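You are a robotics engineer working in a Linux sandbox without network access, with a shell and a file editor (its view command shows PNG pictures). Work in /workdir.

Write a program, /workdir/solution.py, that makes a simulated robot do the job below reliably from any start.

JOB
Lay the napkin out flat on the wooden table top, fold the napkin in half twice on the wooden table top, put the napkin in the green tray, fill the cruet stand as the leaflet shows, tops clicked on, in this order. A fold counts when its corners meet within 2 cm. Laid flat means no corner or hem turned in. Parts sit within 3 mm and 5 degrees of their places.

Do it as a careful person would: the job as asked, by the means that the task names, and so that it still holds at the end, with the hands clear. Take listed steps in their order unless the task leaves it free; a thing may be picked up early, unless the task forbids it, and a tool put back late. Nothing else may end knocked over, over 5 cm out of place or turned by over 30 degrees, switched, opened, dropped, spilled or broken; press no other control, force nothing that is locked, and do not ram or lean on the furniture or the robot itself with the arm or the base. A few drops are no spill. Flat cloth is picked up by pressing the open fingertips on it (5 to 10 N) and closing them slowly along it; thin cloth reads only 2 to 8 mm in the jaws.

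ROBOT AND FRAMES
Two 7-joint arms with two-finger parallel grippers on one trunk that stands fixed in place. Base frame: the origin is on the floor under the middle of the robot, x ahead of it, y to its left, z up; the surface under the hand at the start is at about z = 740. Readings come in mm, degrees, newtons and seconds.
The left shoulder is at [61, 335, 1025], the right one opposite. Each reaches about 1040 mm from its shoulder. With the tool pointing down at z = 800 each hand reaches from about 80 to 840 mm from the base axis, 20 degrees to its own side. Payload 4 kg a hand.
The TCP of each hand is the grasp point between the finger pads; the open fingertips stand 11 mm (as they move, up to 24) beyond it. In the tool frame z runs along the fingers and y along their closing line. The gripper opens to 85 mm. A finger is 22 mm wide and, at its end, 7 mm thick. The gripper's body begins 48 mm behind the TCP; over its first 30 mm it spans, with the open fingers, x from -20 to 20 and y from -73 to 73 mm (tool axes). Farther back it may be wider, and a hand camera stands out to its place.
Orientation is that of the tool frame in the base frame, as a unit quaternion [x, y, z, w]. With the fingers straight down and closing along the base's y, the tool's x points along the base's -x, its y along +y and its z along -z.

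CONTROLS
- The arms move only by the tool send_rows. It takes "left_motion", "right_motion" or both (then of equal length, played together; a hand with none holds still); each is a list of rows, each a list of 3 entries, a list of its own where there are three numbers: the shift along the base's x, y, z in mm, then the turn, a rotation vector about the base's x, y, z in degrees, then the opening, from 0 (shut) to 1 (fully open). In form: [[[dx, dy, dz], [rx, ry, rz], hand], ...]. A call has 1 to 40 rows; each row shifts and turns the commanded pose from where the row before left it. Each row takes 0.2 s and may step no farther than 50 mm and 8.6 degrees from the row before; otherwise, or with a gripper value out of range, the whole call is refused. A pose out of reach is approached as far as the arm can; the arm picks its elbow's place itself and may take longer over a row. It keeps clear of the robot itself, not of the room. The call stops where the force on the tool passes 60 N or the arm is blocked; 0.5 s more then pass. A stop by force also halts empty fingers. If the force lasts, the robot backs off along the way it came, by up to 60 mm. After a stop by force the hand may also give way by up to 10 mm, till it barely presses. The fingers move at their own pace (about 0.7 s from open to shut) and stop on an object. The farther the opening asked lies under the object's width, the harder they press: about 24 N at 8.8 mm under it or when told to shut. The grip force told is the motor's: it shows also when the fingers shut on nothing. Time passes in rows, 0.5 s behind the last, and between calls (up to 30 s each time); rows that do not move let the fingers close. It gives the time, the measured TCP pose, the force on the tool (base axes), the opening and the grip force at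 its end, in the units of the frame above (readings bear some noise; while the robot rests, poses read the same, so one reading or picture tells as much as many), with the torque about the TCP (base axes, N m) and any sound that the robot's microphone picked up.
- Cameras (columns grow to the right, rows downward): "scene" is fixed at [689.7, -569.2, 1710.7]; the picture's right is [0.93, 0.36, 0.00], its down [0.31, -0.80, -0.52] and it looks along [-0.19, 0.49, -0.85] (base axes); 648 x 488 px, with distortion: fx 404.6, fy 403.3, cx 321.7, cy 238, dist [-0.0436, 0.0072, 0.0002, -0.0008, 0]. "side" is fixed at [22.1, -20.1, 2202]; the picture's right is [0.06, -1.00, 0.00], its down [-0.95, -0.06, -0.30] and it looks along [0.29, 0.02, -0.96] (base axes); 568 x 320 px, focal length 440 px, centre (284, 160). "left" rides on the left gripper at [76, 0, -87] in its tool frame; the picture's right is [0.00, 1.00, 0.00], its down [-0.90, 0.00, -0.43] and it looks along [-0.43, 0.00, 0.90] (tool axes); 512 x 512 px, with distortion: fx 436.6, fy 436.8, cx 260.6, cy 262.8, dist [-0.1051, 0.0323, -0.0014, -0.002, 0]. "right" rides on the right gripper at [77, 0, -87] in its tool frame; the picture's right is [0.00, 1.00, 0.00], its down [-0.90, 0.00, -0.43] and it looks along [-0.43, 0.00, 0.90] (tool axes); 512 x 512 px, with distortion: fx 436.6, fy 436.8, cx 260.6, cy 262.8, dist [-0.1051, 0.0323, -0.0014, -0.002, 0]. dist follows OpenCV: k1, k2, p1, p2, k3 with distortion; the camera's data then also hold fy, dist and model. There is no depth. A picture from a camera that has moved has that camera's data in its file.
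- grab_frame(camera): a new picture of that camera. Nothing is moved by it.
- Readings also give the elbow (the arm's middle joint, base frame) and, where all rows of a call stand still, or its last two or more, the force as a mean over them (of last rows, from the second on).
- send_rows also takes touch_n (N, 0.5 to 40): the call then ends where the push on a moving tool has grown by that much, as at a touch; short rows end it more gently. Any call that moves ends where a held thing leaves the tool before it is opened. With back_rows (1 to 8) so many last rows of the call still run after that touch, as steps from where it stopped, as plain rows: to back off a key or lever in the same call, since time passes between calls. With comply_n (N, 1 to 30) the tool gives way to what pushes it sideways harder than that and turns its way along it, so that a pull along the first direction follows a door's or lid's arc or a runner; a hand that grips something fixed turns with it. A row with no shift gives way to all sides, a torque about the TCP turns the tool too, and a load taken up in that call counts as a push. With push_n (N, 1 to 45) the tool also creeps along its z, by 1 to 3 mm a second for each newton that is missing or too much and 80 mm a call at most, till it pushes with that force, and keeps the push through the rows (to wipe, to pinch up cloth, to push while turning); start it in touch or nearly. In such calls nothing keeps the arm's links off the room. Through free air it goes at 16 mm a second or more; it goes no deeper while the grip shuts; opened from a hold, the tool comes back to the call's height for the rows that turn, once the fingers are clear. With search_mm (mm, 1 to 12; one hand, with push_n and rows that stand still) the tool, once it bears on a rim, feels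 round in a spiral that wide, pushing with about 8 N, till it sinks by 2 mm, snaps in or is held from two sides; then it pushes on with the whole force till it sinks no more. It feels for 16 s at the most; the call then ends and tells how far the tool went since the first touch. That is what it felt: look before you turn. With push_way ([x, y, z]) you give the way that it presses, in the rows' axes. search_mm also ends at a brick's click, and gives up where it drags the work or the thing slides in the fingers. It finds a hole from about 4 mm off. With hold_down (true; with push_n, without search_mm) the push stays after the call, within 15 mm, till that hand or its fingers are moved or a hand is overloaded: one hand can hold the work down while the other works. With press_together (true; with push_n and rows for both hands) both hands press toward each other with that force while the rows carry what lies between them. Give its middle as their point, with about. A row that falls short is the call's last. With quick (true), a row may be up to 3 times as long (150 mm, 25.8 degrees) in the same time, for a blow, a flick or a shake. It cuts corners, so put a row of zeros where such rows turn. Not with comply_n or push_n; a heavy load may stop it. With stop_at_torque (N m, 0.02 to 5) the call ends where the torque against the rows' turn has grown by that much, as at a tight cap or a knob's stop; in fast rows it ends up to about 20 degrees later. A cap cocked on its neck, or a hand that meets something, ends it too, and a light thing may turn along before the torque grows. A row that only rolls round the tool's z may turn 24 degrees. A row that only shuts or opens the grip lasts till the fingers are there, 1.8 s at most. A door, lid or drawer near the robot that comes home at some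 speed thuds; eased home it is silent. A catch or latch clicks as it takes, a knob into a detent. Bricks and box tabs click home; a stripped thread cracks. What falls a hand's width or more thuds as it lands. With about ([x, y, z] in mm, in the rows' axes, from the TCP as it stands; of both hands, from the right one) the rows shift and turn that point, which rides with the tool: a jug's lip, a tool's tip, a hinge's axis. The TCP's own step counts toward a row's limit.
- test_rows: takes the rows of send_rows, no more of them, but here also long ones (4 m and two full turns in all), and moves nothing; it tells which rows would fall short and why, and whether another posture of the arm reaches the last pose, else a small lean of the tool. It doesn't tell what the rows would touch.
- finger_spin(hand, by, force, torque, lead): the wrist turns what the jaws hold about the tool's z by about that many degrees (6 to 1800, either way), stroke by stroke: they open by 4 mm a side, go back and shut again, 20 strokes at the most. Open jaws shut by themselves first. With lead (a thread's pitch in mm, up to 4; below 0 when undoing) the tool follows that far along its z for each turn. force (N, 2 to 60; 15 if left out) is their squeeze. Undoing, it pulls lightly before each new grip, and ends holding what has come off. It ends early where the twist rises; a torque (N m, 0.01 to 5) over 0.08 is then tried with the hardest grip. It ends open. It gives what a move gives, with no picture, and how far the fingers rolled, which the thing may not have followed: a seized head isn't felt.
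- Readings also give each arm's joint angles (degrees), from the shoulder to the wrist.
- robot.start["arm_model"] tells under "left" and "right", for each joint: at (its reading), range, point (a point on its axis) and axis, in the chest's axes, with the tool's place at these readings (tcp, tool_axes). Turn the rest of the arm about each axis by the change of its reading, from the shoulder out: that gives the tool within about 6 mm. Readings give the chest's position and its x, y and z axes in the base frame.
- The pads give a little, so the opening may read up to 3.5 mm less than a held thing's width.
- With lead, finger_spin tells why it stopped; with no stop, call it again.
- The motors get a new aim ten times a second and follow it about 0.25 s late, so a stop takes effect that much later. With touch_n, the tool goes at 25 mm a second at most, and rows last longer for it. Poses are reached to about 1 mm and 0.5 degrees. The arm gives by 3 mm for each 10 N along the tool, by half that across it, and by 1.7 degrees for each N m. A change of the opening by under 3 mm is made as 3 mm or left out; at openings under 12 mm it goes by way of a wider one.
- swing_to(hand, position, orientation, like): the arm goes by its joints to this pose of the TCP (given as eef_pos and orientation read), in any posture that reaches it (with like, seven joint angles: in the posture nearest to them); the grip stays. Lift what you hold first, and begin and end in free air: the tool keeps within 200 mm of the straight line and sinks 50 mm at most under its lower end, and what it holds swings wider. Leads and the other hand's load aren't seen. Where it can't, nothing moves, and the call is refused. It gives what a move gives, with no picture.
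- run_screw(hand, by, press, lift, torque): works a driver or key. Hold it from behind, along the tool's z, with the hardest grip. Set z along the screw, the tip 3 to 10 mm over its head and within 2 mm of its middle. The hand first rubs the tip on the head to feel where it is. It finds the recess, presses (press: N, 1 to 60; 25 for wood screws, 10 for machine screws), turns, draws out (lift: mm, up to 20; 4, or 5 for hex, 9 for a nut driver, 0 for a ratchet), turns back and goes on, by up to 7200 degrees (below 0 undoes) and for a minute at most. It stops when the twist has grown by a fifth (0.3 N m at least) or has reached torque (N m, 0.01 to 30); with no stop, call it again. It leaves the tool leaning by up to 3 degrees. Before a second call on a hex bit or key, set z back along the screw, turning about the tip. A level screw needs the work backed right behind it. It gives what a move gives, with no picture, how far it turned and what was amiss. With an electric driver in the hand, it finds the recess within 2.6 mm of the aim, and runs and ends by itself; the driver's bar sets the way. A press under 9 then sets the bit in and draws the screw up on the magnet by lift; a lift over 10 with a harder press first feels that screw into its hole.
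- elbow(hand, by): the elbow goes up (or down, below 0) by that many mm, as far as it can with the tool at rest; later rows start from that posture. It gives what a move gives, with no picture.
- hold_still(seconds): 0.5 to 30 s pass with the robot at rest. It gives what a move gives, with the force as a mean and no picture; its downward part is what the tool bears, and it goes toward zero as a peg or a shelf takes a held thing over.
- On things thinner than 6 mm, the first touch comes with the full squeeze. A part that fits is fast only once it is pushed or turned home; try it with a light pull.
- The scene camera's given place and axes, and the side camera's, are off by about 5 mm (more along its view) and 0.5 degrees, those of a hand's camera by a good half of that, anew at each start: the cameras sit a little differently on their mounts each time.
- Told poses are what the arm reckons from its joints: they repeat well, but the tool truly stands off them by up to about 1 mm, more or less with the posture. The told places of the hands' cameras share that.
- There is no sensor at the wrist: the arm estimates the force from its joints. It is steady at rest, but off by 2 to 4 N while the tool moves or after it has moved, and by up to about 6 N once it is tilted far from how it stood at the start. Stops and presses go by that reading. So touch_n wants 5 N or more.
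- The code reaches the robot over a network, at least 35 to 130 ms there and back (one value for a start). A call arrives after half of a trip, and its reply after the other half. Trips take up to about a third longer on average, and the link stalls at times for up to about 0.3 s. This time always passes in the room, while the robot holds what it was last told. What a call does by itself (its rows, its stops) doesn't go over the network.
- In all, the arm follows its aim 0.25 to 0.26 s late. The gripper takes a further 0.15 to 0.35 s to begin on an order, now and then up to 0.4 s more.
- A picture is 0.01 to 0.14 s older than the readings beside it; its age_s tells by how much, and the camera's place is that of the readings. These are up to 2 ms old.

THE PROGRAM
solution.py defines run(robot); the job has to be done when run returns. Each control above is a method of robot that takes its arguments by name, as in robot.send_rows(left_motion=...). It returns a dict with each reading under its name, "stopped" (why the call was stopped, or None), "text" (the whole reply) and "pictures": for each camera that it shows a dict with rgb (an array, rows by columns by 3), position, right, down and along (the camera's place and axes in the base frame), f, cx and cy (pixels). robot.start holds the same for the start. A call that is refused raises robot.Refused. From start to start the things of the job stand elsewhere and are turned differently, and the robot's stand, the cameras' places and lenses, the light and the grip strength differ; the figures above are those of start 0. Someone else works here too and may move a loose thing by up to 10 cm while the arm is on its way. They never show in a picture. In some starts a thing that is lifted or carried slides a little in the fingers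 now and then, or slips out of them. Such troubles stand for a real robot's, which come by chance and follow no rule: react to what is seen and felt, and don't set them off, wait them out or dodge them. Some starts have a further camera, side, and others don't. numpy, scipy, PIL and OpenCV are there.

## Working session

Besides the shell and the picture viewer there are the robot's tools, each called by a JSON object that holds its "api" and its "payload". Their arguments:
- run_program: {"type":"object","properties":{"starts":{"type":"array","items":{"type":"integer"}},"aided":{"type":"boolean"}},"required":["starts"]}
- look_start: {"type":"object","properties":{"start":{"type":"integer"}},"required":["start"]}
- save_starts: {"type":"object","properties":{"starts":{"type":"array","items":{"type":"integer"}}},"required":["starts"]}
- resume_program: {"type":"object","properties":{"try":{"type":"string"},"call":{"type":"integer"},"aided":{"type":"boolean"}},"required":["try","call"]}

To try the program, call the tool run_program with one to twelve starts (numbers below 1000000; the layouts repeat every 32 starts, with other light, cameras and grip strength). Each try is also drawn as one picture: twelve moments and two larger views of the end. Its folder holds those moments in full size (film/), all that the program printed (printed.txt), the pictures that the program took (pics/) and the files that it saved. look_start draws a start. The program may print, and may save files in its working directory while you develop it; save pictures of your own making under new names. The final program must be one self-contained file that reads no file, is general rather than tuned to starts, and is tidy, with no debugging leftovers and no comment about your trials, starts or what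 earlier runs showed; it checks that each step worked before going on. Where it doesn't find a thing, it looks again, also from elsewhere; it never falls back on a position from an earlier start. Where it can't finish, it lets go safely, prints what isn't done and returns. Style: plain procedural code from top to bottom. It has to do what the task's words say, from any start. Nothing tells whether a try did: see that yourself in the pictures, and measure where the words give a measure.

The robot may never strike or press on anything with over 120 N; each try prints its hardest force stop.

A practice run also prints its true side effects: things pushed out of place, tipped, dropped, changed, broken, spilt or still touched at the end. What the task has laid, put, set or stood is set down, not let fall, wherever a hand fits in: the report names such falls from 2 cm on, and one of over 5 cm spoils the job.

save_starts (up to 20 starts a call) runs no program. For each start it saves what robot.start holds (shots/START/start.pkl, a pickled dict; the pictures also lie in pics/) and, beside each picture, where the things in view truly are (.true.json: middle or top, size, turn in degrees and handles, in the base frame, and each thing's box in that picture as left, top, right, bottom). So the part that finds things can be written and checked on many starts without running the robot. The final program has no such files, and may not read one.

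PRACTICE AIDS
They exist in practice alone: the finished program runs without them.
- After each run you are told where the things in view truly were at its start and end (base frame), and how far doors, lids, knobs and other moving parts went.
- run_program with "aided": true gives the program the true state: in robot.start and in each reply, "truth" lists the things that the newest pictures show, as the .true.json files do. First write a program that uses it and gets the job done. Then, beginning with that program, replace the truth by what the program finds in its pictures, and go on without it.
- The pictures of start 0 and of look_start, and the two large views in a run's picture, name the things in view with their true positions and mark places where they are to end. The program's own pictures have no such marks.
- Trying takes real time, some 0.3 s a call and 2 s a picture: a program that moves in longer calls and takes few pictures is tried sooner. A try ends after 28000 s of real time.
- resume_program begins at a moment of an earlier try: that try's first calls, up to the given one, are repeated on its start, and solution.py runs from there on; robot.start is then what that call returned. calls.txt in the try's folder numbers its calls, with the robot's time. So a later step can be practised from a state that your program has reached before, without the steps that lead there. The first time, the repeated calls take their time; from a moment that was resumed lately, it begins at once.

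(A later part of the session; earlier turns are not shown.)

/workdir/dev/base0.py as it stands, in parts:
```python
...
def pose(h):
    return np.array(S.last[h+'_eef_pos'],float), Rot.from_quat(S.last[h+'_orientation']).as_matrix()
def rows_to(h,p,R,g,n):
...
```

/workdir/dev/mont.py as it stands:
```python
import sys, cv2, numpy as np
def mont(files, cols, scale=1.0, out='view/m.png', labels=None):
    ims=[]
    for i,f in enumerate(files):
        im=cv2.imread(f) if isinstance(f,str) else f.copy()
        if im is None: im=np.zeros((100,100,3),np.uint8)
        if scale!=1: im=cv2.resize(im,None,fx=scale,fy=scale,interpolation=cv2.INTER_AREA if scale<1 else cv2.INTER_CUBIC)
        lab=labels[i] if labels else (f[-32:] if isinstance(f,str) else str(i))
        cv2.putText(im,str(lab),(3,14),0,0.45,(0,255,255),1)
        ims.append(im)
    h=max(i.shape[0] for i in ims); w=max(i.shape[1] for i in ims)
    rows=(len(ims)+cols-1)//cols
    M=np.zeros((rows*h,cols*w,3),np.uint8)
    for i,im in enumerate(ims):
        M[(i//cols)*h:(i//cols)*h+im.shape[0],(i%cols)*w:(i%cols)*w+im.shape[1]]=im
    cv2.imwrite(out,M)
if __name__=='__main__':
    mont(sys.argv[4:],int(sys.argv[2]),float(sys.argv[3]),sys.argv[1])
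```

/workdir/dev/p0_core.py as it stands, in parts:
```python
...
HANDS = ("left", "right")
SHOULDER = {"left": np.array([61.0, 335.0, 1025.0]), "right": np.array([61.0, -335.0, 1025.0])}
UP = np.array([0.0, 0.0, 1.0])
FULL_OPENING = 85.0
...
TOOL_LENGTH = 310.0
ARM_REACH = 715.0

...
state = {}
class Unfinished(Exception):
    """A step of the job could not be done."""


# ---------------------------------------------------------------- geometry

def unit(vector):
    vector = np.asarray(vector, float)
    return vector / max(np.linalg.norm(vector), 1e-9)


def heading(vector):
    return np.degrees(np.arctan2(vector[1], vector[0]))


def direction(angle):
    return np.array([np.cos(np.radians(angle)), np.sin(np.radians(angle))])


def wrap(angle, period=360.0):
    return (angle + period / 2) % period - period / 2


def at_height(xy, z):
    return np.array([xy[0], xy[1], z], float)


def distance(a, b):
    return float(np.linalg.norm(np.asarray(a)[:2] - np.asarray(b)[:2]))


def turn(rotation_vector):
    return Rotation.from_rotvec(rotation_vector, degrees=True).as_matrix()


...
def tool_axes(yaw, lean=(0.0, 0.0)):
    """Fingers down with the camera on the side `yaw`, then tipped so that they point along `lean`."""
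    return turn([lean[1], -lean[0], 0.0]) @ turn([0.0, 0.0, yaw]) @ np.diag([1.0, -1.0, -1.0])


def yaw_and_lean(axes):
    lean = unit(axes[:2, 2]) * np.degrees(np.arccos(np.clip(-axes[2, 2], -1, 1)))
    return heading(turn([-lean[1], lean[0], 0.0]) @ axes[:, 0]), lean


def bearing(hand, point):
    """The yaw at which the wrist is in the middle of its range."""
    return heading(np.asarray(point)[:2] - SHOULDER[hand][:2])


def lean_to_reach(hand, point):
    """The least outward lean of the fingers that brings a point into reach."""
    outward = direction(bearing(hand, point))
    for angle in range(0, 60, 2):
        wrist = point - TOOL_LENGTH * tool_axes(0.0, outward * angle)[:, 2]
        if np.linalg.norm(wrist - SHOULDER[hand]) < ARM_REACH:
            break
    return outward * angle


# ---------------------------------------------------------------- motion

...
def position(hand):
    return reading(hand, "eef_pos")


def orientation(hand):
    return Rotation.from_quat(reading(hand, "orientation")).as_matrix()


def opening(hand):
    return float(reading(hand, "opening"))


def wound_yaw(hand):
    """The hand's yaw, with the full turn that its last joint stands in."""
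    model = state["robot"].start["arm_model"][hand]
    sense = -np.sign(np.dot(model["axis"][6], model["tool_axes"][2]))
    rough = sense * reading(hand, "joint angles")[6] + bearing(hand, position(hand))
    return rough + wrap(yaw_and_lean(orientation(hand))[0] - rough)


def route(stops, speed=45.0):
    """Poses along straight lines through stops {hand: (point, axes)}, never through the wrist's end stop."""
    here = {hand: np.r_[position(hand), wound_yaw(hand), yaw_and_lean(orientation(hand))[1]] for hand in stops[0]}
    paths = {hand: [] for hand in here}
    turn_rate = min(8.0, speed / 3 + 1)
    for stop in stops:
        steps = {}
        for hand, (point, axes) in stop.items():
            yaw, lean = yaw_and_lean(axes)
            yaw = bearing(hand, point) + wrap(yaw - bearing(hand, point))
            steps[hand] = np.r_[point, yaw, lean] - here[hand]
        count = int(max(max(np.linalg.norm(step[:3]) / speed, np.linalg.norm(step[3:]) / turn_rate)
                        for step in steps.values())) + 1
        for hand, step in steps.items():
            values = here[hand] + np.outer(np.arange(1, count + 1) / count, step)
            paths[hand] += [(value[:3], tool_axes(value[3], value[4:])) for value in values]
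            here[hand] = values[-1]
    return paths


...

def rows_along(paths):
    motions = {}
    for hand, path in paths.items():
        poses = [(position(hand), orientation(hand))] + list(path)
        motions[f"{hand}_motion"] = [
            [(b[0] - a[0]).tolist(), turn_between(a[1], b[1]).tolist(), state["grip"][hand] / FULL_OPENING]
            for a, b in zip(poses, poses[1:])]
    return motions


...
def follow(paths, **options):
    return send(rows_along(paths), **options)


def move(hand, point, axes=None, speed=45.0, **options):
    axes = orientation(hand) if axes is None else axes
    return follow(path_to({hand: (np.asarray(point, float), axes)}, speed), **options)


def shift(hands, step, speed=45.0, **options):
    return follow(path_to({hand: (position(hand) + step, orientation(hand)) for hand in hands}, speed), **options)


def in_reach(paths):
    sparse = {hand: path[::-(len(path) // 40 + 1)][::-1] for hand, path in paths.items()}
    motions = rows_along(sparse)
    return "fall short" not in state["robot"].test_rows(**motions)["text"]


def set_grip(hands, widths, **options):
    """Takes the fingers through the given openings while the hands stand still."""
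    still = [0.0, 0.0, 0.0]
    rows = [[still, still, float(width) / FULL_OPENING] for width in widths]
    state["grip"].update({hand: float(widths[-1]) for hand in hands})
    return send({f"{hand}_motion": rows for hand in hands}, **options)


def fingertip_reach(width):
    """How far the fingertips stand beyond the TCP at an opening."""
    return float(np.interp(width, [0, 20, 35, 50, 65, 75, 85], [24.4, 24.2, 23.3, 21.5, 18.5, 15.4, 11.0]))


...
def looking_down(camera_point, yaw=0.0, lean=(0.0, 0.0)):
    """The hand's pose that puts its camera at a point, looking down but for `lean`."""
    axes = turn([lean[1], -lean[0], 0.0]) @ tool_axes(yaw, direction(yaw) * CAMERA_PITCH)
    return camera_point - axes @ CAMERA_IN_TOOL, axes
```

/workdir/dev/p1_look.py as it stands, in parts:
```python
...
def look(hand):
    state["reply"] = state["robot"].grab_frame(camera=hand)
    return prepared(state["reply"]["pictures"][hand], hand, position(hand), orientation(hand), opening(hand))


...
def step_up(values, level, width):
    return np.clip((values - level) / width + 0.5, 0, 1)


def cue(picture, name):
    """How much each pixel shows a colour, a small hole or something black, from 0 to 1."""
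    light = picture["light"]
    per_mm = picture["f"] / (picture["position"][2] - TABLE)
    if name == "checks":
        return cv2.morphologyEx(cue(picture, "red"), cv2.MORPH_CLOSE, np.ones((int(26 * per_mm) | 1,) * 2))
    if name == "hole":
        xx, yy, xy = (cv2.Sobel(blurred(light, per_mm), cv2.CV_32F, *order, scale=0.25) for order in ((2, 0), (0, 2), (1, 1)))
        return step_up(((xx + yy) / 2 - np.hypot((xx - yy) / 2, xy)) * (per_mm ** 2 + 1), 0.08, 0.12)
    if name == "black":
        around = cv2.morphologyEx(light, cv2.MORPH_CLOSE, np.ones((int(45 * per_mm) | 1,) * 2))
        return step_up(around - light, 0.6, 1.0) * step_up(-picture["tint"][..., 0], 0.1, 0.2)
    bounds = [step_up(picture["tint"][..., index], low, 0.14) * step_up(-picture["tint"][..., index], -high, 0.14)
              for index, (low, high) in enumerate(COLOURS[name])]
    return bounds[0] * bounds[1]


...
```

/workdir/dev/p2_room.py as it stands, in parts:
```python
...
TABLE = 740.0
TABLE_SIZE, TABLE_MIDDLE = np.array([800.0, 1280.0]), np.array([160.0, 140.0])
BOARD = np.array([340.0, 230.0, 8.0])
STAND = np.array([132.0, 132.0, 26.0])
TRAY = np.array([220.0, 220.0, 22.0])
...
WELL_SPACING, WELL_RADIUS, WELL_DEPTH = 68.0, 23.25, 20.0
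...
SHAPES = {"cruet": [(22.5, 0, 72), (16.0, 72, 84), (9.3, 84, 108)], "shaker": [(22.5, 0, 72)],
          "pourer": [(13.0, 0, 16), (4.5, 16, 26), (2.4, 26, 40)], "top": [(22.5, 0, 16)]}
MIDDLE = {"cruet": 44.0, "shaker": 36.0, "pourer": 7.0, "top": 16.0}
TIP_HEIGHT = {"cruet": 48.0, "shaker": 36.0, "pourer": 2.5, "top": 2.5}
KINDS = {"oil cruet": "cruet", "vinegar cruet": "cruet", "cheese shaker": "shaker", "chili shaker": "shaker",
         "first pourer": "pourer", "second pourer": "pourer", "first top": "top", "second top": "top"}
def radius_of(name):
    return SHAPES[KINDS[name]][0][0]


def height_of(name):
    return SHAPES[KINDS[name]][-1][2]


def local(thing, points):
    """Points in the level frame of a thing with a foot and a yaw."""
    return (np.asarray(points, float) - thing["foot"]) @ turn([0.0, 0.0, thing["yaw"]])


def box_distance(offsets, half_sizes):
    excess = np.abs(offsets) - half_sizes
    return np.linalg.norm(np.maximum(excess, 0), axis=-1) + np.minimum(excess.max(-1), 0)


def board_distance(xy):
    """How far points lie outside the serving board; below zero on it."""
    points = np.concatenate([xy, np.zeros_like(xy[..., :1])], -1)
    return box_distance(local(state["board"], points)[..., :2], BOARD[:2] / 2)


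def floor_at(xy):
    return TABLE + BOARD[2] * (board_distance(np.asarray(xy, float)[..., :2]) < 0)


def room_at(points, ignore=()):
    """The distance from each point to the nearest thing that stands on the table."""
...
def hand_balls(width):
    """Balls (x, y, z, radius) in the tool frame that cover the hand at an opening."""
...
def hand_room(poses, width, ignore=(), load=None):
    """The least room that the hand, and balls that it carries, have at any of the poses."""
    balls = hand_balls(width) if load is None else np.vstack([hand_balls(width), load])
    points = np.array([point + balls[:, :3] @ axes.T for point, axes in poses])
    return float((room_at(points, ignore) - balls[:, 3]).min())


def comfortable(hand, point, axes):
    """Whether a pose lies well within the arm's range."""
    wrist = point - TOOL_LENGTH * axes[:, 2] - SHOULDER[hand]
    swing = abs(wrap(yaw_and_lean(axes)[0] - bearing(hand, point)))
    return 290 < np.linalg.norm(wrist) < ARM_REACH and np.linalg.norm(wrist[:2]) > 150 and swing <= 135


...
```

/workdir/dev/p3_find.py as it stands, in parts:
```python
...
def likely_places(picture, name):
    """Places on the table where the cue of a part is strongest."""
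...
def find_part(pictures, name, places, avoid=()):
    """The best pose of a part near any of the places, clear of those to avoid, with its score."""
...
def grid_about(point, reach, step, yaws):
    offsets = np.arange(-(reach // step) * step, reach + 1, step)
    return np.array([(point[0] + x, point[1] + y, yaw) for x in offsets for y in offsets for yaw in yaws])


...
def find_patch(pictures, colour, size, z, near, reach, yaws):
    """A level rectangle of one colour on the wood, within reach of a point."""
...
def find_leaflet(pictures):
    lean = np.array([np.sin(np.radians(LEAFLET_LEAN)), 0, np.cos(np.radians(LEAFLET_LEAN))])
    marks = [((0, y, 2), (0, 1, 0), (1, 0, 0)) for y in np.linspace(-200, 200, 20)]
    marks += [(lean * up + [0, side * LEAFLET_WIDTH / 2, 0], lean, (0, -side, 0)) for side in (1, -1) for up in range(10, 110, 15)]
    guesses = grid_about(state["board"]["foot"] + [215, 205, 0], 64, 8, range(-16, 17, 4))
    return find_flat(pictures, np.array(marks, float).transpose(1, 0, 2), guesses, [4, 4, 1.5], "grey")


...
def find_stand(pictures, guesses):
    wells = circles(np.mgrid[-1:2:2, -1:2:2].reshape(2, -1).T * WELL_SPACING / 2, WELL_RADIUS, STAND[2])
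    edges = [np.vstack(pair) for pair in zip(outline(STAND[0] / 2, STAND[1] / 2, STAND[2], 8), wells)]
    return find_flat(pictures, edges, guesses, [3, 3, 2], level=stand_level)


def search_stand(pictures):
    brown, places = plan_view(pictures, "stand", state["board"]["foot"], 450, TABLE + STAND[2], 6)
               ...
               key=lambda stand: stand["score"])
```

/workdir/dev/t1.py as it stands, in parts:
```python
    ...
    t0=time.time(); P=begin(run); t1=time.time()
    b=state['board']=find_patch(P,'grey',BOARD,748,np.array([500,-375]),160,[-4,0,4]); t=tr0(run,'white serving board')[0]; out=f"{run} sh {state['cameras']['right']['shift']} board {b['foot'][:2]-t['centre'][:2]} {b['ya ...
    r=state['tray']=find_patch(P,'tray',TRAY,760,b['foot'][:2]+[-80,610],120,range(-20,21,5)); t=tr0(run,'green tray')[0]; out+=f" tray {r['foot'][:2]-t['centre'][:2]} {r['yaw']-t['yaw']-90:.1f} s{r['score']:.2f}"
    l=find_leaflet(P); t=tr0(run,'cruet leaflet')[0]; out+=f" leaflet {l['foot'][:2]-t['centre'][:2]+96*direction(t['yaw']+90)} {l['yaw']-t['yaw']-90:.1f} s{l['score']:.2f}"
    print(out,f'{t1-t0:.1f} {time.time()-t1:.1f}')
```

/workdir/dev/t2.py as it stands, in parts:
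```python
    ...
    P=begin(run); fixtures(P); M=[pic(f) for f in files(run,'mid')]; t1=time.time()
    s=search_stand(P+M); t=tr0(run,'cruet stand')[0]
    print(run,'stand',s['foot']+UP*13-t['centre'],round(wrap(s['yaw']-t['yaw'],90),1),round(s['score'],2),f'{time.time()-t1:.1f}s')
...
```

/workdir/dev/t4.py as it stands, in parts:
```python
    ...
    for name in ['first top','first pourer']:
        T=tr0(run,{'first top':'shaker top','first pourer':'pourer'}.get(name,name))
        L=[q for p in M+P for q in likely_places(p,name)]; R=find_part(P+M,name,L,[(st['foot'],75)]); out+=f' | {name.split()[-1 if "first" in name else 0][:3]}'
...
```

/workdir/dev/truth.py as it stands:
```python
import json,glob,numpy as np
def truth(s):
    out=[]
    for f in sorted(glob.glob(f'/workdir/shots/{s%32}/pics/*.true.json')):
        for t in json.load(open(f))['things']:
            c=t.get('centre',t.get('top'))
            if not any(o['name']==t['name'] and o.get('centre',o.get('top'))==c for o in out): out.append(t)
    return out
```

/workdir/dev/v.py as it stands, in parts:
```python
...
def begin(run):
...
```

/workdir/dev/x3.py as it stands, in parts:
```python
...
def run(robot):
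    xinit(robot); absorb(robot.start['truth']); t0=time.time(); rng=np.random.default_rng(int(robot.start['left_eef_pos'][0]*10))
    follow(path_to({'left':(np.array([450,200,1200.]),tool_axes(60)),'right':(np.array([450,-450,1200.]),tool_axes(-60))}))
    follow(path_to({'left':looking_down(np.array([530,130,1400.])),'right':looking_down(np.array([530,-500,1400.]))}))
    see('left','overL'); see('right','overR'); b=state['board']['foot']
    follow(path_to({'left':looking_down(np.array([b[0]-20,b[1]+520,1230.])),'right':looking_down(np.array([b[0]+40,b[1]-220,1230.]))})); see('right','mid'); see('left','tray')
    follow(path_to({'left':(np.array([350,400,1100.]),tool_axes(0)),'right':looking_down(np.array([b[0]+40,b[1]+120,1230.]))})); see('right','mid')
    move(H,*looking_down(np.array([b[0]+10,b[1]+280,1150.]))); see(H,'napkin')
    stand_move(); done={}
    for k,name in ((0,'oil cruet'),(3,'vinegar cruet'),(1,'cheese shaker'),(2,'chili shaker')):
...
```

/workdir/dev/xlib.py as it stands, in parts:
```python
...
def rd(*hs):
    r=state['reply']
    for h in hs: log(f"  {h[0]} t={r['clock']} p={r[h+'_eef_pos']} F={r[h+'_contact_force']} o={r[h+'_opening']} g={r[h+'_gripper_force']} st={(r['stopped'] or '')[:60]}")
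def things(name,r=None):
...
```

```bash
cd /workdir/dev; python3 - <<'E'
s=open('p0_core.py').read()
a=s.index('def lean_to_reach'); b=s.index('# ---------------------------------------------------------------- motion')
s=s[:a]+'''def wrist_in_range(hand, point, axes):
    wrist = point - TOOL_LENGTH * axes[:, 2] - SHOULDER[hand]
    return ARM_REACH[0] < np.linalg.norm(wrist) < ARM_REACH[1] and np.linalg.norm(wrist[:2]) > 120


def comfortable(hand, point, axes):
    """Whether a pose lies well within the arm's range."""
    return wrist_in_range(hand, point, axes) and abs(wrap(yaw_and_lean(axes)[0] - bearing(hand, point))) <= 135


def eased(hand, point, axes):
    """The pose with the fingers leaning as much farther out or in as the arm's reach asks."""
    outward = direction(bearing(hand, point))
    for angle in sorted(range(-30, 60, 3), key=abs):
        leaning = turn([outward[1] * angle, -outward[0] * angle, 0.0]) @ axes
        if wrist_in_range(hand, point, leaning):
            return point, leaning
    return point, axes


'''+s[b:]
s=s.replace('ARM_REACH = 715.0','ARM_REACH = (262.0, 715.0)')
a=s.index('def route('); b=s.index('def rows_along')
s=s[:a]+'''def posture(hand, point, axes):
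    """A pose as six numbers that can be blended without passing the wrist's end stop."""
    yaw, lean = yaw_and_lean(axes)
    return np.r_[point, bearing(hand, point) + wrap(yaw - bearing(hand, point)), lean]


def route(stops, speed=45.0, origin=None):
    """Poses along straight lines through stops {hand: (point, axes)}, from an origin or from where the hands are."""
    here = {hand: posture(hand, *origin[hand]) if origin else
            np.r_[position(hand), wound_yaw(hand), yaw_and_lean(orientation(hand))[1]] for hand in stops[0]}
    paths = {hand: [] for hand in here}
    turn_rate = min(8.0, speed / 3 + 1)
    for stop in stops:
        steps = {hand: posture(hand, *pose) - here[hand] for hand, pose in stop.items()}
        count = int(max(max(np.linalg.norm(step[:3]) / speed, np.linalg.norm(step[3:]) / turn_rate)
                        for step in steps.values())) + 1
        for hand, step in steps.items():
            values = here[hand] + np.outer(np.arange(1, count + 1) / count, step)
            paths[hand] += [(value[:3], tool_axes(value[3], value[4:])) for value in values]
            here[hand] = values[-1]
    return paths


def path_to(goals, speed=45.0):
    return route([goals], speed)


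'''+s[b:]
s=s.replace('''def in_reach(paths):''','''def heard(sound):
    return any(line.startswith("heard") and sound in line for line in state["reply"]["text"].splitlines())


def in_reach(paths):''')
open('p0_core.py','w').write(s)

s=open('p2_room.py').read()
a=s.index('def comfortable')
s=s[:a]+'''def floor_room(point, axes, width):
    """How far the hand stays above the table and the board."""
    balls = hand_balls(width)
    centres = point + balls[:, :3] @ axes.T
    floor = TABLE + BOARD[2] * (board_distance(centres[:, :2]) < balls[:, 3] + 1)
    return float((centres[:, 2] - balls[:, 3] - floor).min())


def way_to(hand, point, axes, ignore=(), load=None):
    """Stops that lead up, across and down to a pose, no higher than it takes to clear everything."""
    start, start_axes = position(hand), orientation(hand)
    farther, nearer = (start, point) if start[0] > point[0] else (point, start)
    ways = []
    for level in np.arange(min(start[2], point[2]), 1150.0, 15.0):
        first = eased(hand, at_height(start, max(level, start[2])), start_axes)
        last = eased(hand, at_height(point, max(level, point[2])), axes)
        corner = eased(hand, np.array([nearer[0], farther[1], max(first[0][2], last[0][2])]), axes if farther is point else start_axes)
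        for stops in ([last], [corner, last]):
            crossing = route([{hand: pose} for pose in stops], 25.0, {hand: first})[hand]
            room = hand_room([first] + crossing, state["grip"][hand], ignore, load)
            ways.append((room, [first] * (level > start[2]) + stops + [(point, axes)] * (level > point[2])))
            if room > 14:
                return ways[-1][1]
    return max(ways, key=lambda way: way[0])[1]


def travel(hand, point, axes, speed=45.0, ignore=(), load=None):
    return follow(route([{hand: pose} for pose in way_to(hand, point, axes, ignore, load)], speed))


def outside_work_area(xy):
    """How far points lie to the right of the strip between the board and the tray, where the napkin is folded."""
    return BOARD[1] / 2 - local(state["board"], np.c_[xy, np.zeros(len(xy))])[:, 1]


def free_spots(near, radius, ignore=(), clear_of_work=None):
    """Level places with room for a thing and for the hand that takes it again, the nearest to a point first."""
    board = state["board"]["foot"]
    grid = np.stack(np.meshgrid(board[0] + np.arange(-200, 300, 8.0), board[1] + np.arange(-460, 460, 8.0)), -1).reshape(-1, 2)
    table = box_distance(grid - board[:2] - TABLE_MIDDLE, TABLE_SIZE / 2) < -radius - 25
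    reach = np.linalg.norm(grid - SHOULDER["right"][:2], axis=1)
    grid = grid[(np.abs(board_distance(grid)) > radius + 4) & table & (reach > 290) & (reach < 600)]
    if clear_of_work is not None:
        grid = grid[outside_work_area(grid) > clear_of_work]
    points = np.c_[grid, floor_at(grid)]
    crowding = np.maximum(radius + 45 - room_at(points + 10 * UP, ignore), 0)
    return points[np.argsort(np.linalg.norm(grid - near[:2], axis=1) + crowding ** 2 / 3)]
'''
s=s.replace('''TIP_HEIGHT = {"cruet": 48.0, "shaker": 36.0, "pourer": 2.5, "top": 2.5}
''','')
s=s.replace('''def local(''','''def middle_of(name):
    return state[name]["foot"] + state[name]["axis"] * MIDDLE[KINDS[name]]


def local(''')
open('p2_room.py','w').write(s)
s=open('p1_look.py').read()
s=s.replace('''step_up(-picture["tint"][..., 0], 0.1, 0.2)''','''step_up(-np.abs(picture["tint"][..., 0] + 0.3), -0.2, 0.15)''')
open('p1_look.py','w').write(s)
E
cat > p4_survey.py <<'E'


# ---------------------------------------------------------------- keeping track of things

# The least score at which a thing counts as seen.
SURE = {"cruet": 0.4, "shaker": 0.42, "top": 0.62, "pourer": 0.5, "stand": 0.16}
# Places over the table, from the board's middle, from which the right camera looks for things.
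VIEWPOINTS = [(40, -220), (40, 120), (-90, -60), (190, -120), (-90, -330), (20, 330), (190, -380)]
REST = {"left": np.array([330.0, 400.0, 1080.0]), "right": np.array([400.0, -450.0, 1080.0])}


def rest(hand):
    state["grip"][hand] = FULL_OPENING
    travel(hand, REST[hand], tool_axes(0.0))


def view_from(hand, xy, height=1230.0):
    state["grip"][hand] = FULL_OPENING
    travel(hand, *eased(hand, *looking_down(at_height(xy, height))))
    return look(hand)


def look_closely(point, yaw, ignore=(), load=None):
    """A picture of a point from the nearest that has room, with the camera on the side `yaw` if it can be."""
    poses = []
    for swing in sorted(range(-180, 180, 30), key=abs):
        for away in (170, 230):
            axes = tool_axes(yaw + swing)
            for _ in range(3):
                axes = eased("right", point - axes @ [-40, 0, away], axes)[1]
            pose = point - axes @ [-40, 0, away], axes
            if comfortable("right", *pose):
                poses.append((min(hand_room([pose], state["grip"]["right"], ignore, load), 20), pose))
    if not poses:
        raise Unfinished("a thing lies out of the right hand's reach")
    if travel("right", *max(poses, key=lambda entry: entry[0])[1], ignore=ignore, load=load) and load is not None:
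        raise Lost
    return look("right")


def sightings(pictures, name):
    """The places where the pictures show a loose part of this name's kind, the surest first."""
    places = [middle_of(name)[:2]] if name in state else []
    places += [place for picture in pictures for place in likely_places(picture, name)]
    avoid = [(state["stand"]["foot"], STAND[0] / 2)] if "stand" in state else []
    found = []
    for part in find_part(pictures, name, places, avoid):
        part["middle"] = part["foot"] + part["axis"] * MIDDLE[KINDS[name]]
        if part["score"] > SURE[KINDS[name]] and all(distance(part["middle"], other["middle"]) > 16 for other in found):
            found.append(part)
    return found


def twin_of(name):
    return next((other for other in KINDS if other != name and KINDS[other] == KINDS[name] and name.split()[1] == other.split()[1]
                 and KINDS[name] in ("top", "pourer")), None)


def note_parts(pictures):
    """Notes where the pictures show the parts that are still loose."""
    loose = [name for name in KINDS if name not in state["placed"]]
    for name in loose:
        twins = [other for other in loose if other in (name, twin_of(name))]
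        if name == twins[0]:
            found = sightings(pictures, name)
            for other in twins:
                state.pop(other, None)
            state.update(zip(twins, found))


def note_stand(stand):
    """Keeps the count of the wells as the stand is seen anew."""
    if "stand" in state:
        stand["yaw"] = state["stand"]["yaw"] + wrap(stand["yaw"] - state["stand"]["yaw"], 90)
    state["stand"] = stand
    for name in state["placed"]:
        state[name] = {"foot": seat_of(name), "axis": UP}


def survey(wanted=(), pictures=()):
    """Looks over the table, and on from other places as long as a wanted thing is missing."""
    pictures = list(pictures)
    for count, offset in enumerate(VIEWPOINTS, 1):
        pictures.append(view_from("right", state["board"]["foot"][:2] + offset))
        if count >= 2:
            stand = search_stand(pictures)
            if stand["score"] > SURE["stand"]:
                note_stand(stand)
            note_parts(pictures)
            if all(name in state for name in wanted):
                return pictures
    raise Unfinished("not found: " + ", ".join(name for name in wanted if name not in state))


def first_look():
    """Finds the board, the tray and the leaflet from high above, then all the loose things."""
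    follow(path_to({"left": (np.array([450.0, 200.0, 1200.0]), tool_axes(bearing("left", [450, 200]))),
                    "right": (np.array([450.0, -450.0, 1200.0]), tool_axes(bearing("right", [450, -450])))}))
    pictures = []
    for x, left, right in ((530, 130, -500), (480, 230, -380), (580, 60, -600)):
        follow(path_to({"left": looking_down(np.array([x, left, 1400.0])), "right": looking_down(np.array([x, right, 1400.0]))}))
        pictures += [look(hand) for hand in HANDS]
        state["board"] = find_patch(pictures, "grey", BOARD, TABLE + BOARD[2], np.array([500, -375]), 200, (-4, 0, 4))
        near = state["board"]["foot"][:2] + [-80, 610]
        state["tray"] = find_patch(pictures, "tray", TRAY, TABLE + TRAY[2] - 2, near, 150, range(-30, 31, 5))
        state["leaflet"] = find_leaflet(pictures)
        if all(state[name]["score"] > 0.45 for name in ("board", "tray", "leaflet")):
            break
    else:
        raise Unfinished("the board, the tray or the leaflet was not found")
    rest("left")
    return survey(["stand"], pictures)


def locate(name, yaw):
    """Fixes the place of a loose part from close by; searches for it if it is no longer where it was."""
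    state["grip"]["right"] = FULL_OPENING
    for _ in range(5):
        if name not in state:
            survey([name])
        expected, twin = middle_of(name), twin_of(name)
        found = sightings([look_closely(expected, yaw)], name)
        if twin in state and len(found) == 1 and distance(found[0]["middle"], middle_of(twin)) < 12 < distance(found[0]["middle"], expected):
            found = []
        if not found:
            del state[name]
            continue
        found.sort(key=lambda part: distance(part["middle"], expected))
        state[name] = found[0]
        if len(found) > 1 and twin and twin not in state["placed"]:
            state[twin] = found[1]
        if distance(found[0]["middle"], expected) < 35:
            return
    raise Unfinished(f"the {name} was not found")


def locate_stand(yaw, ignore=(), load=None):
    """Fixes the stand's place from close by; with a load in the hand it only notes a clear change."""
    for _ in range(4):
        expected = state["stand"]
        pictures = [look_closely(expected["foot"] + UP * (STAND[2] + 40 * bool(state["placed"])), yaw, ignore, load)]
        stand = find_stand(pictures, grid_about(expected["foot"], 8, 4, expected["yaw"] + np.arange(-4, 5, 4)))
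        wider = find_stand(pictures, grid_about(expected["foot"], 112, 7, range(0, 90, 9))) if stand["score"] < 0.22 else stand
        if wider["score"] > max(stand["score"] + 0.05, SURE["stand"]):
            note_stand(wider)
        elif stand["score"] > SURE["stand"] or load is not None:
            if load is None:
                note_stand(stand)
            return
        else:
            survey()
            yaw += 60
    raise Unfinished("the stand was not found")
E
cat > p5_parts.py <<'E'


# ---------------------------------------------------------------- handling the parts

# The leaflet, seen from above: oil, cheese, chili and vinegar stand anticlockwise in the wells.
WELLS = {"oil cruet": 0, "cheese shaker": 1, "chili shaker": 2, "vinegar cruet": 3}
CAPS = {"first pourer": "oil cruet", "second pourer": "vinegar cruet", "first top": "cheese shaker", "second top": "chili shaker"}
# Where the fingers cross a part's axis, how far their tips pass it, and how deep the part goes into its place.
GRIP = {"cruet": (56.0, 10.0), "shaker": (46.0, 10.0), "pourer": (8.0, 5.0), "top": (8.0, 5.5)}
SINKS = {"cruet": 21.0, "shaker": 21.0, "pourer": 10.0, "top": 10.0}


def seat_of(name):
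    """Where the foot of a part belongs."""
    if name in CAPS:
        return seat_of(CAPS[name]) + UP * (height_of(CAPS[name]) - SINKS[KINDS[name]])
    stand = state["stand"]
    well = stand["foot"][:2] + direction(stand["yaw"] + 45 + 90 * WELLS[name]) * WELL_SPACING / np.sqrt(2)
    return at_height(well, stand["foot"][2] + STAND[2] - SINKS[KINDS[name]])


def tilt_of(axis):
    return np.degrees(np.arccos(np.clip(axis[2], -1, 1)))


def ways_to_take(axis, to_set_upright):
    """Orientations of the hand that close squarely on a part, with how awkward each is."""
    toward, tilt = heading(axis), tilt_of(axis)
    if tilt < 45:
        tipped = turn(unit(np.cross(UP, axis)) * tilt)
        return [(abs(pitch) / 2, tipped @ tool_axes(yaw, direction(yaw) * pitch))
                for yaw in range(0, 360, 15) for pitch in (0, 10, -10, 20, -20, 30, -30)]
    if to_set_upright:
        return [(0, tool_axes(toward + 180, -direction(toward) * (tilt - 30)))] * bool(tilt < 98)
    return [(abs(pitch) / 6 + abs(roll) / 2, turn(axis * roll) @ tool_axes(yaw, direction(yaw) * pitch))
            for yaw in (toward, toward + 180) for pitch in (0, 15, -15, 30, -30) for roll in (0, 8, -8, 16, -16)]


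def plan_grasp(name, part, to_set_upright):
    """The pose and opening that take a part with the most room about, or None."""
    along, past = GRIP[KINDS[name]]
    width = 2 * radius_of(name)
    plans = []
    for awkward, axes in ways_to_take(part["axis"], to_set_upright):
        point = part["foot"] + part["axis"] * along + axes[:, 2] * (past - fingertip_reach(width))
        if not comfortable("right", point, axes):
            continue
        swing = abs(wrap(yaw_and_lean(axes)[0] - bearing("right", point)))
        for spare in (22, 11):
            lift = max(2.0 - min(floor_room(point, axes, width), floor_room(point, axes, width + spare)), 0)
            poses = [eased("right", point + UP * (lift + up), axes) for up in (0, 20, 50, 100)]
            room = hand_room(poses, width + spare, [name])
            if room > (4 if to_set_upright and tilt_of(part["axis"]) > 45 else -3) and lift < 9:
                plans.append((awkward + swing / 40 + 1.5 * lift - min(room, 10) - spare / 4, poses[0], width + spare))
    return min(plans, key=lambda plan: plan[0])[1:] if plans else None


def take(name, pose, width):
    """Closes the hand on a part and lifts it a little. Returns how the part sits in the hand."""
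    point, axes = pose
    part = state[name]
    top = max(part["foot"][2], (part["foot"] + part["axis"] * height_of(name))[2]) + radius_of(name) * np.hypot(*part["axis"][:2])
    state["grip"]["right"] = width
    travel("right", *eased("right", at_height(point, max(top + 36, point[2] + 25)), axes))
    if move("right", point + UP * 14, axes, speed=10) or move("right", point, axes, speed=5, touch_n=9):
        if position("right")[2] > point[2] + 3:
            raise Lost
    set_grip(["right"], [0])
    if abs(opening("right") - 2 * radius_of(name) + 1) > 3.5:
        raise Lost
    point, axes = position("right"), orientation("right")
    foot, axis = (part["foot"] - point) @ axes, unit(part["axis"] @ axes * [1, 0, 1])
    held = {"name": name, "foot": foot * [1, 0, 1], "axis": axis}
    held["load"] = np.array([(*(held["foot"] + axis * along), radius) for radius, low, high in SHAPES[KINDS[name]]
                             for along in np.linspace(low + min(radius, high - low) / 2, high - 3, 4)])
    carry_on(shift(["right"], UP * 18, 8))
    return held


def carry_on(stopped):
    """Ends the carrying of a thing that is no longer in the hand, or has run into something."""
    if stopped or opening("right") < 15:
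        raise Lost


def pose_to_put(held, foot, yaw, lying=False):
    """The hand's pose that has the held part's foot at a point, upright or lying."""
    pitch = np.degrees(np.arctan2(held["axis"][0], -held["axis"][2]))
    axes = tool_axes(yaw, direction(yaw) * (pitch - lying * np.copysign(90, pitch)))
    return foot - axes @ held["foot"], axes


def plan_put(held, foot, ignore=()):
    """The yaw with the most room to stand the held part at a point."""
    plans = []
    for yaw in range(0, 360, 15):
        point, axes = pose_to_put(held, foot, yaw)
        poses = [(point + UP * up, axes) for up in (0, 30, 70)]
        if all(comfortable("right", *pose) for pose in poses):
            room = hand_room(poses, 2 * radius_of(held["name"]) + 12, [held["name"], *ignore])
            plans.append((abs(wrap(yaw - bearing("right", point))) / 40 - min(room, 12), yaw))
    return next((yaw for _, yaw in sorted(plans)[:6] if in_reach(path_to({"right": pose_to_put(held, foot + UP * 60, yaw)}))), None)


def let_go(held):
    set_grip(["right"], [2 * radius_of(held["name"]) + 12])
    move("right", *eased("right", position("right") + UP * 55, orientation("right")), speed=20)


def put_down(held, point, axes):
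    name = held["name"]
    carry_on(travel("right", point + UP * 18, axes, 35, [name], held["load"]))
    move("right", point - UP * 7, speed=4, touch_n=6)
    point, axes = position("right"), orientation("right")
    state[name] = {"foot": point + axes @ held["foot"], "axis": axes @ held["axis"]}
    let_go(held)


def set_aside(held, clear_of_work=None):
    """Puts the held part down as it was taken, upright or lying, in a free place."""
    name = held["name"]
    lying = tilt_of(state[name]["axis"]) > 45
    yaw = yaw_and_lean(orientation("right"))[0]
    radius = height_of(name) / 2 + 8 if lying else radius_of(name)
    for spot in free_spots(middle_of(name), radius, [name], clear_of_work and clear_of_work + radius)[:400:4]:
        axis = pose_to_put(held, spot, yaw, lying)[1] @ held["axis"]
        pose = pose_to_put(held, spot + lying * (UP * radius_of(name) - axis * height_of(name) / 2), yaw, lying)
        if comfortable("right", *pose) and hand_room([pose], 2 * radius_of(name) + 12, [name]) > 5:
            return put_down(held, *pose)
    raise Unfinished(f"there is no free place for the {name}")


def lay_ready(held):
    """Lays the held part where, and the way round that, the hand can take it to set it upright."""
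    name = held["name"]
    options = [(spot, toward) for spot in free_spots(state["board"]["foot"] + [-20, 230, 0], height_of(name) / 2 + 8, [name])[:600:20]
               for toward in sorted(range(-180, 180, 20), key=lambda toward: abs(toward + 80))]
    for spot, toward in options:
        axis = at_height(direction(toward), 0)
        part = {"foot": spot + UP * radius_of(name) - axis * height_of(name) / 2, "axis": axis}
        pose = pose_to_put(held, part["foot"], toward + 180 * (held["axis"][0] < 0), lying=True)
        plan = plan_grasp(name, part, True) if comfortable("right", *pose) else None
        if plan and hand_room([plan[0]], plan[1], [name]) > 12 and in_reach(route([{"right": pose}, {"right": plan[0]}])):
            return put_down(held, *pose)
    raise Unfinished(f"there is no room to set the {name} upright")


def pick_up(name, to_set_upright):
    """Takes a loose part; one that lies badly for being set upright is first laid ready."""
    for _ in range(4):
        if name not in state:
            survey([name])
        plan = plan_grasp(name, state[name], False)
        locate(name, yaw_and_lean(plan[0][1])[0] if plan else bearing("right", middle_of(name)))
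        plan = plan_grasp(name, state[name], to_set_upright)
        if plan and in_reach(route([{"right": eased("right", plan[0][0] + UP * 60, plan[0][1])}, {"right": plan[0]}])):
            return take(name, *plan)
        plan = plan_grasp(name, state[name], False)
        if not plan or tilt_of(state[name]["axis"]) < 45:
            break
        lay_ready(take(name, *plan))
    raise Unfinished(f"the hand cannot get at the {name}")


def foot_height(held):
    return (position("right") + orientation("right") @ held["foot"])[2]


def fit_in(held):
    """Lowers the held part into its well or onto its bottle; it lets go only when the part is in."""
    name = held["name"]
    sinks, under = SINKS[KINDS[name]], [CAPS[name]] if name in CAPS else []
    for attempt in range(4):
        yaw = plan_put(held, seat_of(name), under)
        if yaw is None:
            break
        locate_stand(yaw, [name], held["load"])
        seat = seat_of(name) + at_height(direction(120 * attempt) * 2.5 * (attempt > 0), 0)
        carry_on(travel("right", *pose_to_put(held, seat + UP * (sinks + 28), yaw), 30, [name], held["load"]))
        carry_on(move("right", *pose_to_put(held, seat + UP * (sinks + 8), yaw), speed=10))
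        move("right", *pose_to_put(held, seat - UP * 5, yaw), speed=4, touch_n=7)
        if foot_height(held) > seat[2] + 0.25 * sinks and opening("right") > 15:
            set_grip(["right"], [0] * 5, push_n=10, search_mm=5, push_way=[0, 0, -1])
        carry_on(None)
        if -4 < foot_height(held) - seat[2] < 0.35 * sinks:
            return let_go(held)
        carry_on(shift(["right"], UP * 40, 10))
    state[name]["axis"] = UP
    set_aside(held)
    raise Lost


def press_home(name):
    """Presses a pourer or top with the fingertips until it clicks."""
    seat = seat_of(name)
    point = seat + UP * (SHAPES[KINDS[name]][0][2] + fingertip_reach(14))
    options = [(yaw, eased("right", point, tool_axes(yaw))[1]) for yaw in bearing("right", seat) + np.arange(-90, 91, 15)]
    axes = max(options, key=lambda option: hand_room([(point, option[1])], 14, [name, CAPS[name]]))[1]
    state["grip"]["right"] = 14.0
    travel("right", point + UP * 40, axes)
    move("right", point + UP * 8, speed=10)
    move("right", point - UP * 5, speed=4, touch_n=6)
    clicked = False
    for force in (32, 44):
        if not clicked and abs(position("right")[2] - point[2]) < 16:
            set_grip(["right"], [14] * 8, push_n=force)
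            clicked = heard("snap")
    shift(["right"], UP * 50, 20)
    return clicked


def recover():
    """After a miss or a slip: opens the hand, lifts it and looks over the table anew."""
    set_grip(["right"], [min(max(opening("right") + 12, 50), FULL_OPENING)])
    move("right", *eased("right", position("right") + UP * 60, orientation("right")), speed=15)
    state["reply"] = state["robot"].hold_still(seconds=1.5)
    survey()


def persist(step, *arguments):
    for _ in range(5):
        try:
            return step(*arguments)
        except Lost:
            recover()
    raise Unfinished(f"{step.__name__.replace('_', ' ')} failed again and again")


def mount(name):
    fit_in(pick_up(name, True))
    state["placed"].append(name)
    state[name] = {"foot": seat_of(name), "axis": UP}
    if name in CAPS and not press_home(name):
        state["placed"].remove(name)
        raise Lost
    locate_stand(yaw_and_lean(orientation("right"))[0])


def in_work_area(name):
    part = state[name]
    ends = np.array([part["foot"], part["foot"] + part["axis"] * height_of(name)])
    return outside_work_area(ends[:, :2]).min() < radius_of(name) + (45 if ends[:, 2].max() > TABLE + 60 else 12)


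def park_part(name):
    if name in state and in_work_area(name):
        set_aside(pick_up(name, False), 50)


def stand_is_parked():
    stand = state["stand"]
    corners = stand["foot"][:2] + direction(stand["yaw"] + 45 + np.arange(4) * 90).T * STAND[0] / np.sqrt(2)
    level = board_distance(stand["foot"][:2]) < -25 or board_distance(corners).min() > 2 and board_distance(stand["foot"][:2]) > 68
    return level and outside_work_area(corners).min() > 5


def park_stand():
    """Takes the stand by two opposite wells and sets it level, clear of the work area."""
    for _ in range(3):
        point = state["stand"]["foot"] + UP * 31
        poses = [(point, tool_axes(state["stand"]["yaw"] + 45 + 90 * quarter)) for quarter in range(4)]
        poses = [pose for pose in poses if comfortable("right", *pose)]
        axes = max(poses, key=lambda pose: min(hand_room([pose], FULL_OPENING, ["stand"]), 12)
                   - abs(wrap(yaw_and_lean(pose[1])[0] - bearing("right", point))) / 40)[1]
        state["grip"]["right"] = FULL_OPENING
        locate_stand(yaw_and_lean(axes)[0])
        if stand_is_parked():
            return
        stand = state["stand"]
        yaw = stand["yaw"] + 45 + 90 * round((yaw_and_lean(axes)[0] - stand["yaw"] - 45) / 90)
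        point, axes = stand["foot"] + UP * 31, tool_axes(yaw)
        travel("right", point + UP * 35, axes)
        move("right", point + UP * 12, speed=10)
        move("right", point, speed=5, touch_n=8)
        if position("right")[2] > point[2] + 4:
            raise Lost
        set_grip(["right"], [0])
        if abs(opening("right") - 50.5) > 4:
            raise Lost
        hold = position("right")[2] - stand["foot"][2]
        load = np.array([(x, y, hold - 16, 15) for x in range(-80, 81, 16) for y in range(-80, 81, 16) if abs(x) + abs(y) <= 80], float)
        spot = free_spots(stand["foot"], 80, ["stand"], 105)[0]
        carry_on(shift(["right"], UP * 16, 8))
        carry_on(travel("right", spot + UP * (hold + 16), axes, 20, ["stand"], load))
        shift(["right"], -UP * 25, 4, touch_n=6)
        stand["foot"] = at_height(position("right"), spot[2])
        set_grip(["right"], [62])
        shift(["right"], UP * 50, 20)
    raise Unfinished("the stand could not be set aside")


def clear_work_area():
    for name in KINDS:
        persist(park_part, name)
    persist(park_stand)


def fill_stand():
    """The leaflet's order: cruets, shakers, pourers, tops."""
    survey()
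    persist(park_stand)
    for name in KINDS:
        persist(mount, name)
E
python3 - <<'E'
s=open('/workdir/dev/p0_core.py').read()
s=s.replace('''    """A step of the job could not be done."""
''','''    """A step of the job could not be done."""


class Lost(Exception):
    """The hand missed a thing, or no longer has it."""
''')
open('/workdir/dev/p0_core.py','w').write(s)
E
python3 t4.py; python3 t3.py pourer | grep s0 | sed 's/\[[^]]*\]//'
```

```text
start0  | top 0.86(1) 0.81(1) 0.35x[ 573. -208.] 0.33x | pou 0.65(2) 0.58(5) 0.37x[ 540. -286.] 1.8s
start1  | top 0.88(3) 0.87(3) 0.40x[ 501. -257.] 0.27x | pou 0.52(9) 0.43x[ 494. -334.] 0.41x[ 516. -265.] 1.6s
start4  | top 1.04(2) 1.01(2) 0.50x[ 318. -411.] 0.26x | pou 0.67(1) 0.67(4) 0.39x[ 551. -247.] 1.6s
start5  | top 1.03(2) 1.00(2) 0.32x[ 612. -297.] 0.25x | pou 0.67(3) 0.64(3) 0.37x[ 613. -301.] 1.6s
start6  | top 1.02(4) 0.97(3) 0.43x[ 670. -547.] 0.38x | pou 0.70(5) 0.63(2) 0.37x[ 622. -302.] 0.37x 1.6s
start8  | top 1.08(0) 0.96(1) 0.27x[ 383. -417.] 0.24x | pou 0.80(5) 0.68(1) 0.41x[ 647. -353.] 0.36x 1.6s
start9  | top 1.04(1) 1.02(1) 0.45x[ 469. -255.] 0.29x | pou 0.79(4) 0.69(3) 0.47x[ 466. -258.] 0.39x 1.8s
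start15  | top 0.98(3) 0.97(3) 0.37x[ 691. -313.] 0.34x | pou 0.71(4) 0.63(7) 0.36x[ 503. -394.] 0.28x 1.6s
start16  | top 0.81(1) 0.79(1) 0.21x[507. 371.] 0.21x | pou 0.66(2) 0.60(1) 0.31x[ 686. -292.] 0.29x 1.6s
start17  | top 0.91(3) 0.89(3) 0.33x[ 685. -591.] 0.29x | pou 0.83(3) 0.74(2) 0.31x[ 385. -365.] 1.5s
start20  | top 0.93(3) 0.92(3) 0.31x[ 420. -592.] 0.27x | pou 0.61(2) 0.59(3) 0.36x[208.  60.] 0.36x 1.7s
start26  | top 0.84(4) 0.78(3) 0.38x[ 552. -385.] 0.33x | pou 0.68(3) 0.54(4) 0.35x[ 566. -406.] 0.33x 1.7s
start0   n8 [1.2 0.1 0.4] t113/114 s0.76; n7 [2.2 -0.0 0.0] t90/90 s0.69; 0.2s
start5   n8 [-0.2 -0.1 0.0] t90/90 s0.78; n8 [-0.6 0.5 0.0] t90/90 s0.83; 0.2s
start6   n8 [0.6 2.1 0.0] t90/90 s0.87; n8 [-0.6 0.9 0.0] t90/90 s0.89; 0.2s
start8   n8 [0.6 0.8 0.0] t90/90 s0.81; n8 [0.4 1.0 0.0] t90/90 s0.85; 0.2s
start15   n8 [0.7 -0.9 0.0] t90/90 s0.69; n8 [0.3 -0.9 0.7] t114/118 s0.77; 0.2s
start16   n8 [-0.7 0.4 0.0] t90/90 s0.77; n8 [2.6 -2.4 -0.3] t94/90 s0.76; 0.2s
start17   n4 [104.4 -35.8 0.0] t90/90 s0.95; n8 [0.7 -1.3 0.0] t90/90 s0.91; 0.2s
start20   n8 [0.2 0.9 0.0] t90/90 s0.66; n8 [0.2 0.9 0.0] t90/90 s0.70; 0.2s
```

```bash
cd /workdir/dev; cat > mock.py <<'E'
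import v,sys,traceback,pickle
from v import *
G=v.__dict__
class Robot:
    class Refused(Exception): pass
    def __init__(s,n):
        s.start=pickle.load(open(f'/workdir/shots/{n}/start.pkl','rb')); s.t=0; s.bad=[]
        s.P={h:np.array(s.start[h+'_eef_pos']) for h in HANDS}; s.A={h:Rotation.from_quat(s.start[h+'_orientation']).as_matrix() for h in HANDS}; s.o={h:85. for h in HANDS}; s.held=None
        rng=np.random.default_rng(n); s.T={}; cnt={}
        for t in truth(n):
            if 'centre' not in t: continue
            c=np.array(t['centre']); nm=t['name']
            if nm=='cruet leaflet': y=t['yaw']+90; s.T['leaflet']={'foot':at_height(c[:2]-direction(y)*96,740),'yaw':y,'score':1}
            elif nm in('cruet stand','white serving board','green tray'): s.T[nm.split()[-1]]={'foot':c-UP*t['size'][2]/2,'yaw':t['yaw']+90,'score':1}
            elif nm in KINDS or nm in('pourer','shaker top'):
                if nm not in KINDS: k=nm.split()[-1]; cnt[k]=cnt.get(k,0)+1; nm=('first ' if cnt[k]==1 else 'second ')+k
                h=rng.uniform(0,360); tl=np.radians(t['tilt']); ax=np.r_[direction(h)*np.sin(tl),np.cos(tl)]
                s.T[nm]={'foot':c-ax*height_of(nm)/2,'axis':ax,'score':1}
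    def reply(s,stop=None):
        r={'stopped':stop,'text':'heard: snap','clock':s.t}
        for h in HANDS:
            r.update({h+'_eef_pos':s.P[h].copy(),h+'_orientation':Rotation.from_matrix(s.A[h]).as_quat(),h+'_opening':s.o[h]})
            m=s.start['arm_model'][h]; sense=-np.sign(np.dot(m['axis'][6],m['tool_axes'][2]))
            r[h+'_joint angles']=[0]*6+[sense*wrap(yaw_and_lean(s.A[h])[0]-bearing(h,s.P[h]))]
        return r
    def test_rows(s,**k): return {'text':'ok'}
    def hold_still(s,seconds): return s.reply()
    def send_rows(s,**k):
        for h in HANDS:
            rows=k.get(h+'_motion') or []
            if k.get('touch_n') and rows:
                tot=np.sum([r[0] for r in rows],0); back=5 if (s.held or s.o[h]==14) else 0; rows=[[np.array(r[0])*(1-back/max(np.linalg.norm(tot),back)),r[1],r[2]] for r in rows]
            for d,r,o in rows:
                assert np.linalg.norm(d)<=50.01 and np.linalg.norm(r)<=8.6,(d,r)
                s.P[h]=s.P[h]+d; s.A[h]=turn(r)@s.A[h]; s.t+=0.2
                w=np.linalg.norm(s.P[h]-310*s.A[h][:,2]-SHOULDER[h])
                if not 243<w<735: s.bad.append((h[0],int(w)))
                if h=='right':
                    if o==0 and not s.held:
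                        tip=s.P[h]+s.A[h][:,2]*14
                        n=min([n for n in s.T if n in KINDS or n=='stand'],key=lambda n:np.linalg.norm(s.T[n]['foot']+(s.T[n]['axis']*GRIP[KINDS[n]][0] if n!='stand' else UP*15)-tip))
                        s.held=(n,(s.T[n]['foot']-s.P[h])@s.A[h],s.T[n].get('axis',UP)@s.A[h]); s.o[h]=50.5 if n=='stand' else 2*radius_of(n)-.5
                    elif o>0: s.held=None; s.o[h]=o*85
                    if s.held:
                        n,f,a=s.held; s.T[n]=dict(s.T[n],foot=s.P[h]+s.A[h]@f,axis=s.A[h]@a)
                    if 'leaflet' in state:
                        keep=dict(state); state.update(s.T); rm=hand_room([(s.P[h],s.A[h])],s.o[h],list(KINDS)+['stand','tray']); state.clear(); state.update(keep)
                        if rm<3: s.bad.append(('leaflet',int(rm)))
        s.t+=0.6; return s.reply()
def cp(t): return {k:(x.copy() if hasattr(x,'copy') else x) for k,x in t.items()}
def one(n):
    R=Robot(n); state.clear(); state.update(robot=R,reply=R.start,grip={h:85. for h in HANDS},cameras={},placed=[]); ev=[]
    G['look']=lambda h:None
    G['find_patch']=lambda p,c,*a:cp(R.T['board' if c=='grey' else 'tray']); G['find_leaflet']=lambda p:cp(R.T['leaflet'])
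    G['search_stand']=G['find_stand']=lambda *a:cp(R.T['stand'])
    def sight(p,name):
        out=[dict(cp(R.T[k]),middle=R.T[k]['foot']+R.T[k]['axis']*MIDDLE[KINDS[k]]) for k in (name,twin_of(name)) if k in R.T and distance(R.T[k]['foot'],R.T['stand']['foot'])>66]; return out
    G['sightings']=sight
    for fn in('set_aside','lay_ready','recover'):
        G[fn]=(lambda f,fn:lambda *a:(ev.append(fn[:3]+':'+(a[0]['name'].split()[0][:3] if a else '')),f(*a))[1])(ORIG[fn],fn)
    t0=time.time()
    try: G['first_look'](); G['clear_work_area'](); G['fill_stand'](); res='ok'
    except Unfinished as e: res=f'UNFINISHED {e}'
    except Exception: res=traceback.format_exc()[-600:]
    print(n,res,int(R.t),f'{time.time()-t0:.0f}s',' '.join(ev),(R.T['stand']['foot']-R.T['board']['foot']).round()[:2],R.bad[:4],len(R.bad),[k for k in KINDS if k not in R.T],flush=True)
ORIG={k:G[k] for k in('set_aside','lay_ready','recover')}
for n in (map(int,sys.argv[1:]) if len(sys.argv)>1 else range(32)): one(n)
E
python3 mock.py 0 1 2
```

```text
0 Traceback (most recent call last):
  File "/workdir/dev/mock.py", line 62, in one
    try: G['first_look'](); G['clear_work_area'](); G['fill_stand'](); res='ok'
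         ~~~~~~~~~~~~~~~^^
  File "<string>", line 845, in first_look
  File "<string>", line 748, in rest
  File "<string>", line 487, in travel
  File "<string>", line 480, in way_to
TypeError: can't multiply sequence by non-int of type 'numpy.bool'
 12 0s  [-92. 111.] [] 0 []
1 Traceback (most recent call last):
  File "/workdir/dev/mock.py", line 62, in one
    try: G['first_look'](); G['clear_work_area'](); G['fill_stand'](); res='ok'
         ~~~~~~~~~~~~~~~^^
  File "<string>", line 845, in first_look
  File "<string>", line 748, in rest
  File "<string>", line 487, in travel
  File "<string>", line 480, in way_to
TypeError: can't multiply sequence by non-int of type 'numpy.bool'
 11 0s  [-57.  47.] [] 0 []
2 Traceback (most recent call last):
  File "/workdir/dev/mock.py", line 62, in one
    try: G['first_look'](); G['clear_work_area'](); G['fill_stand'](); res='ok'
         ~~~~~~~~~~~~~~~^^
  File "<string>", line 845, in first_look
  File "<string>", line 748, in rest
  File "<string>", line 487, in travel
  File "<string>", line 480, in way_to
TypeError: can't multiply sequence by non-int of type 'numpy.bool'
 11 0s  [-117.   44.] [] 0 []
```

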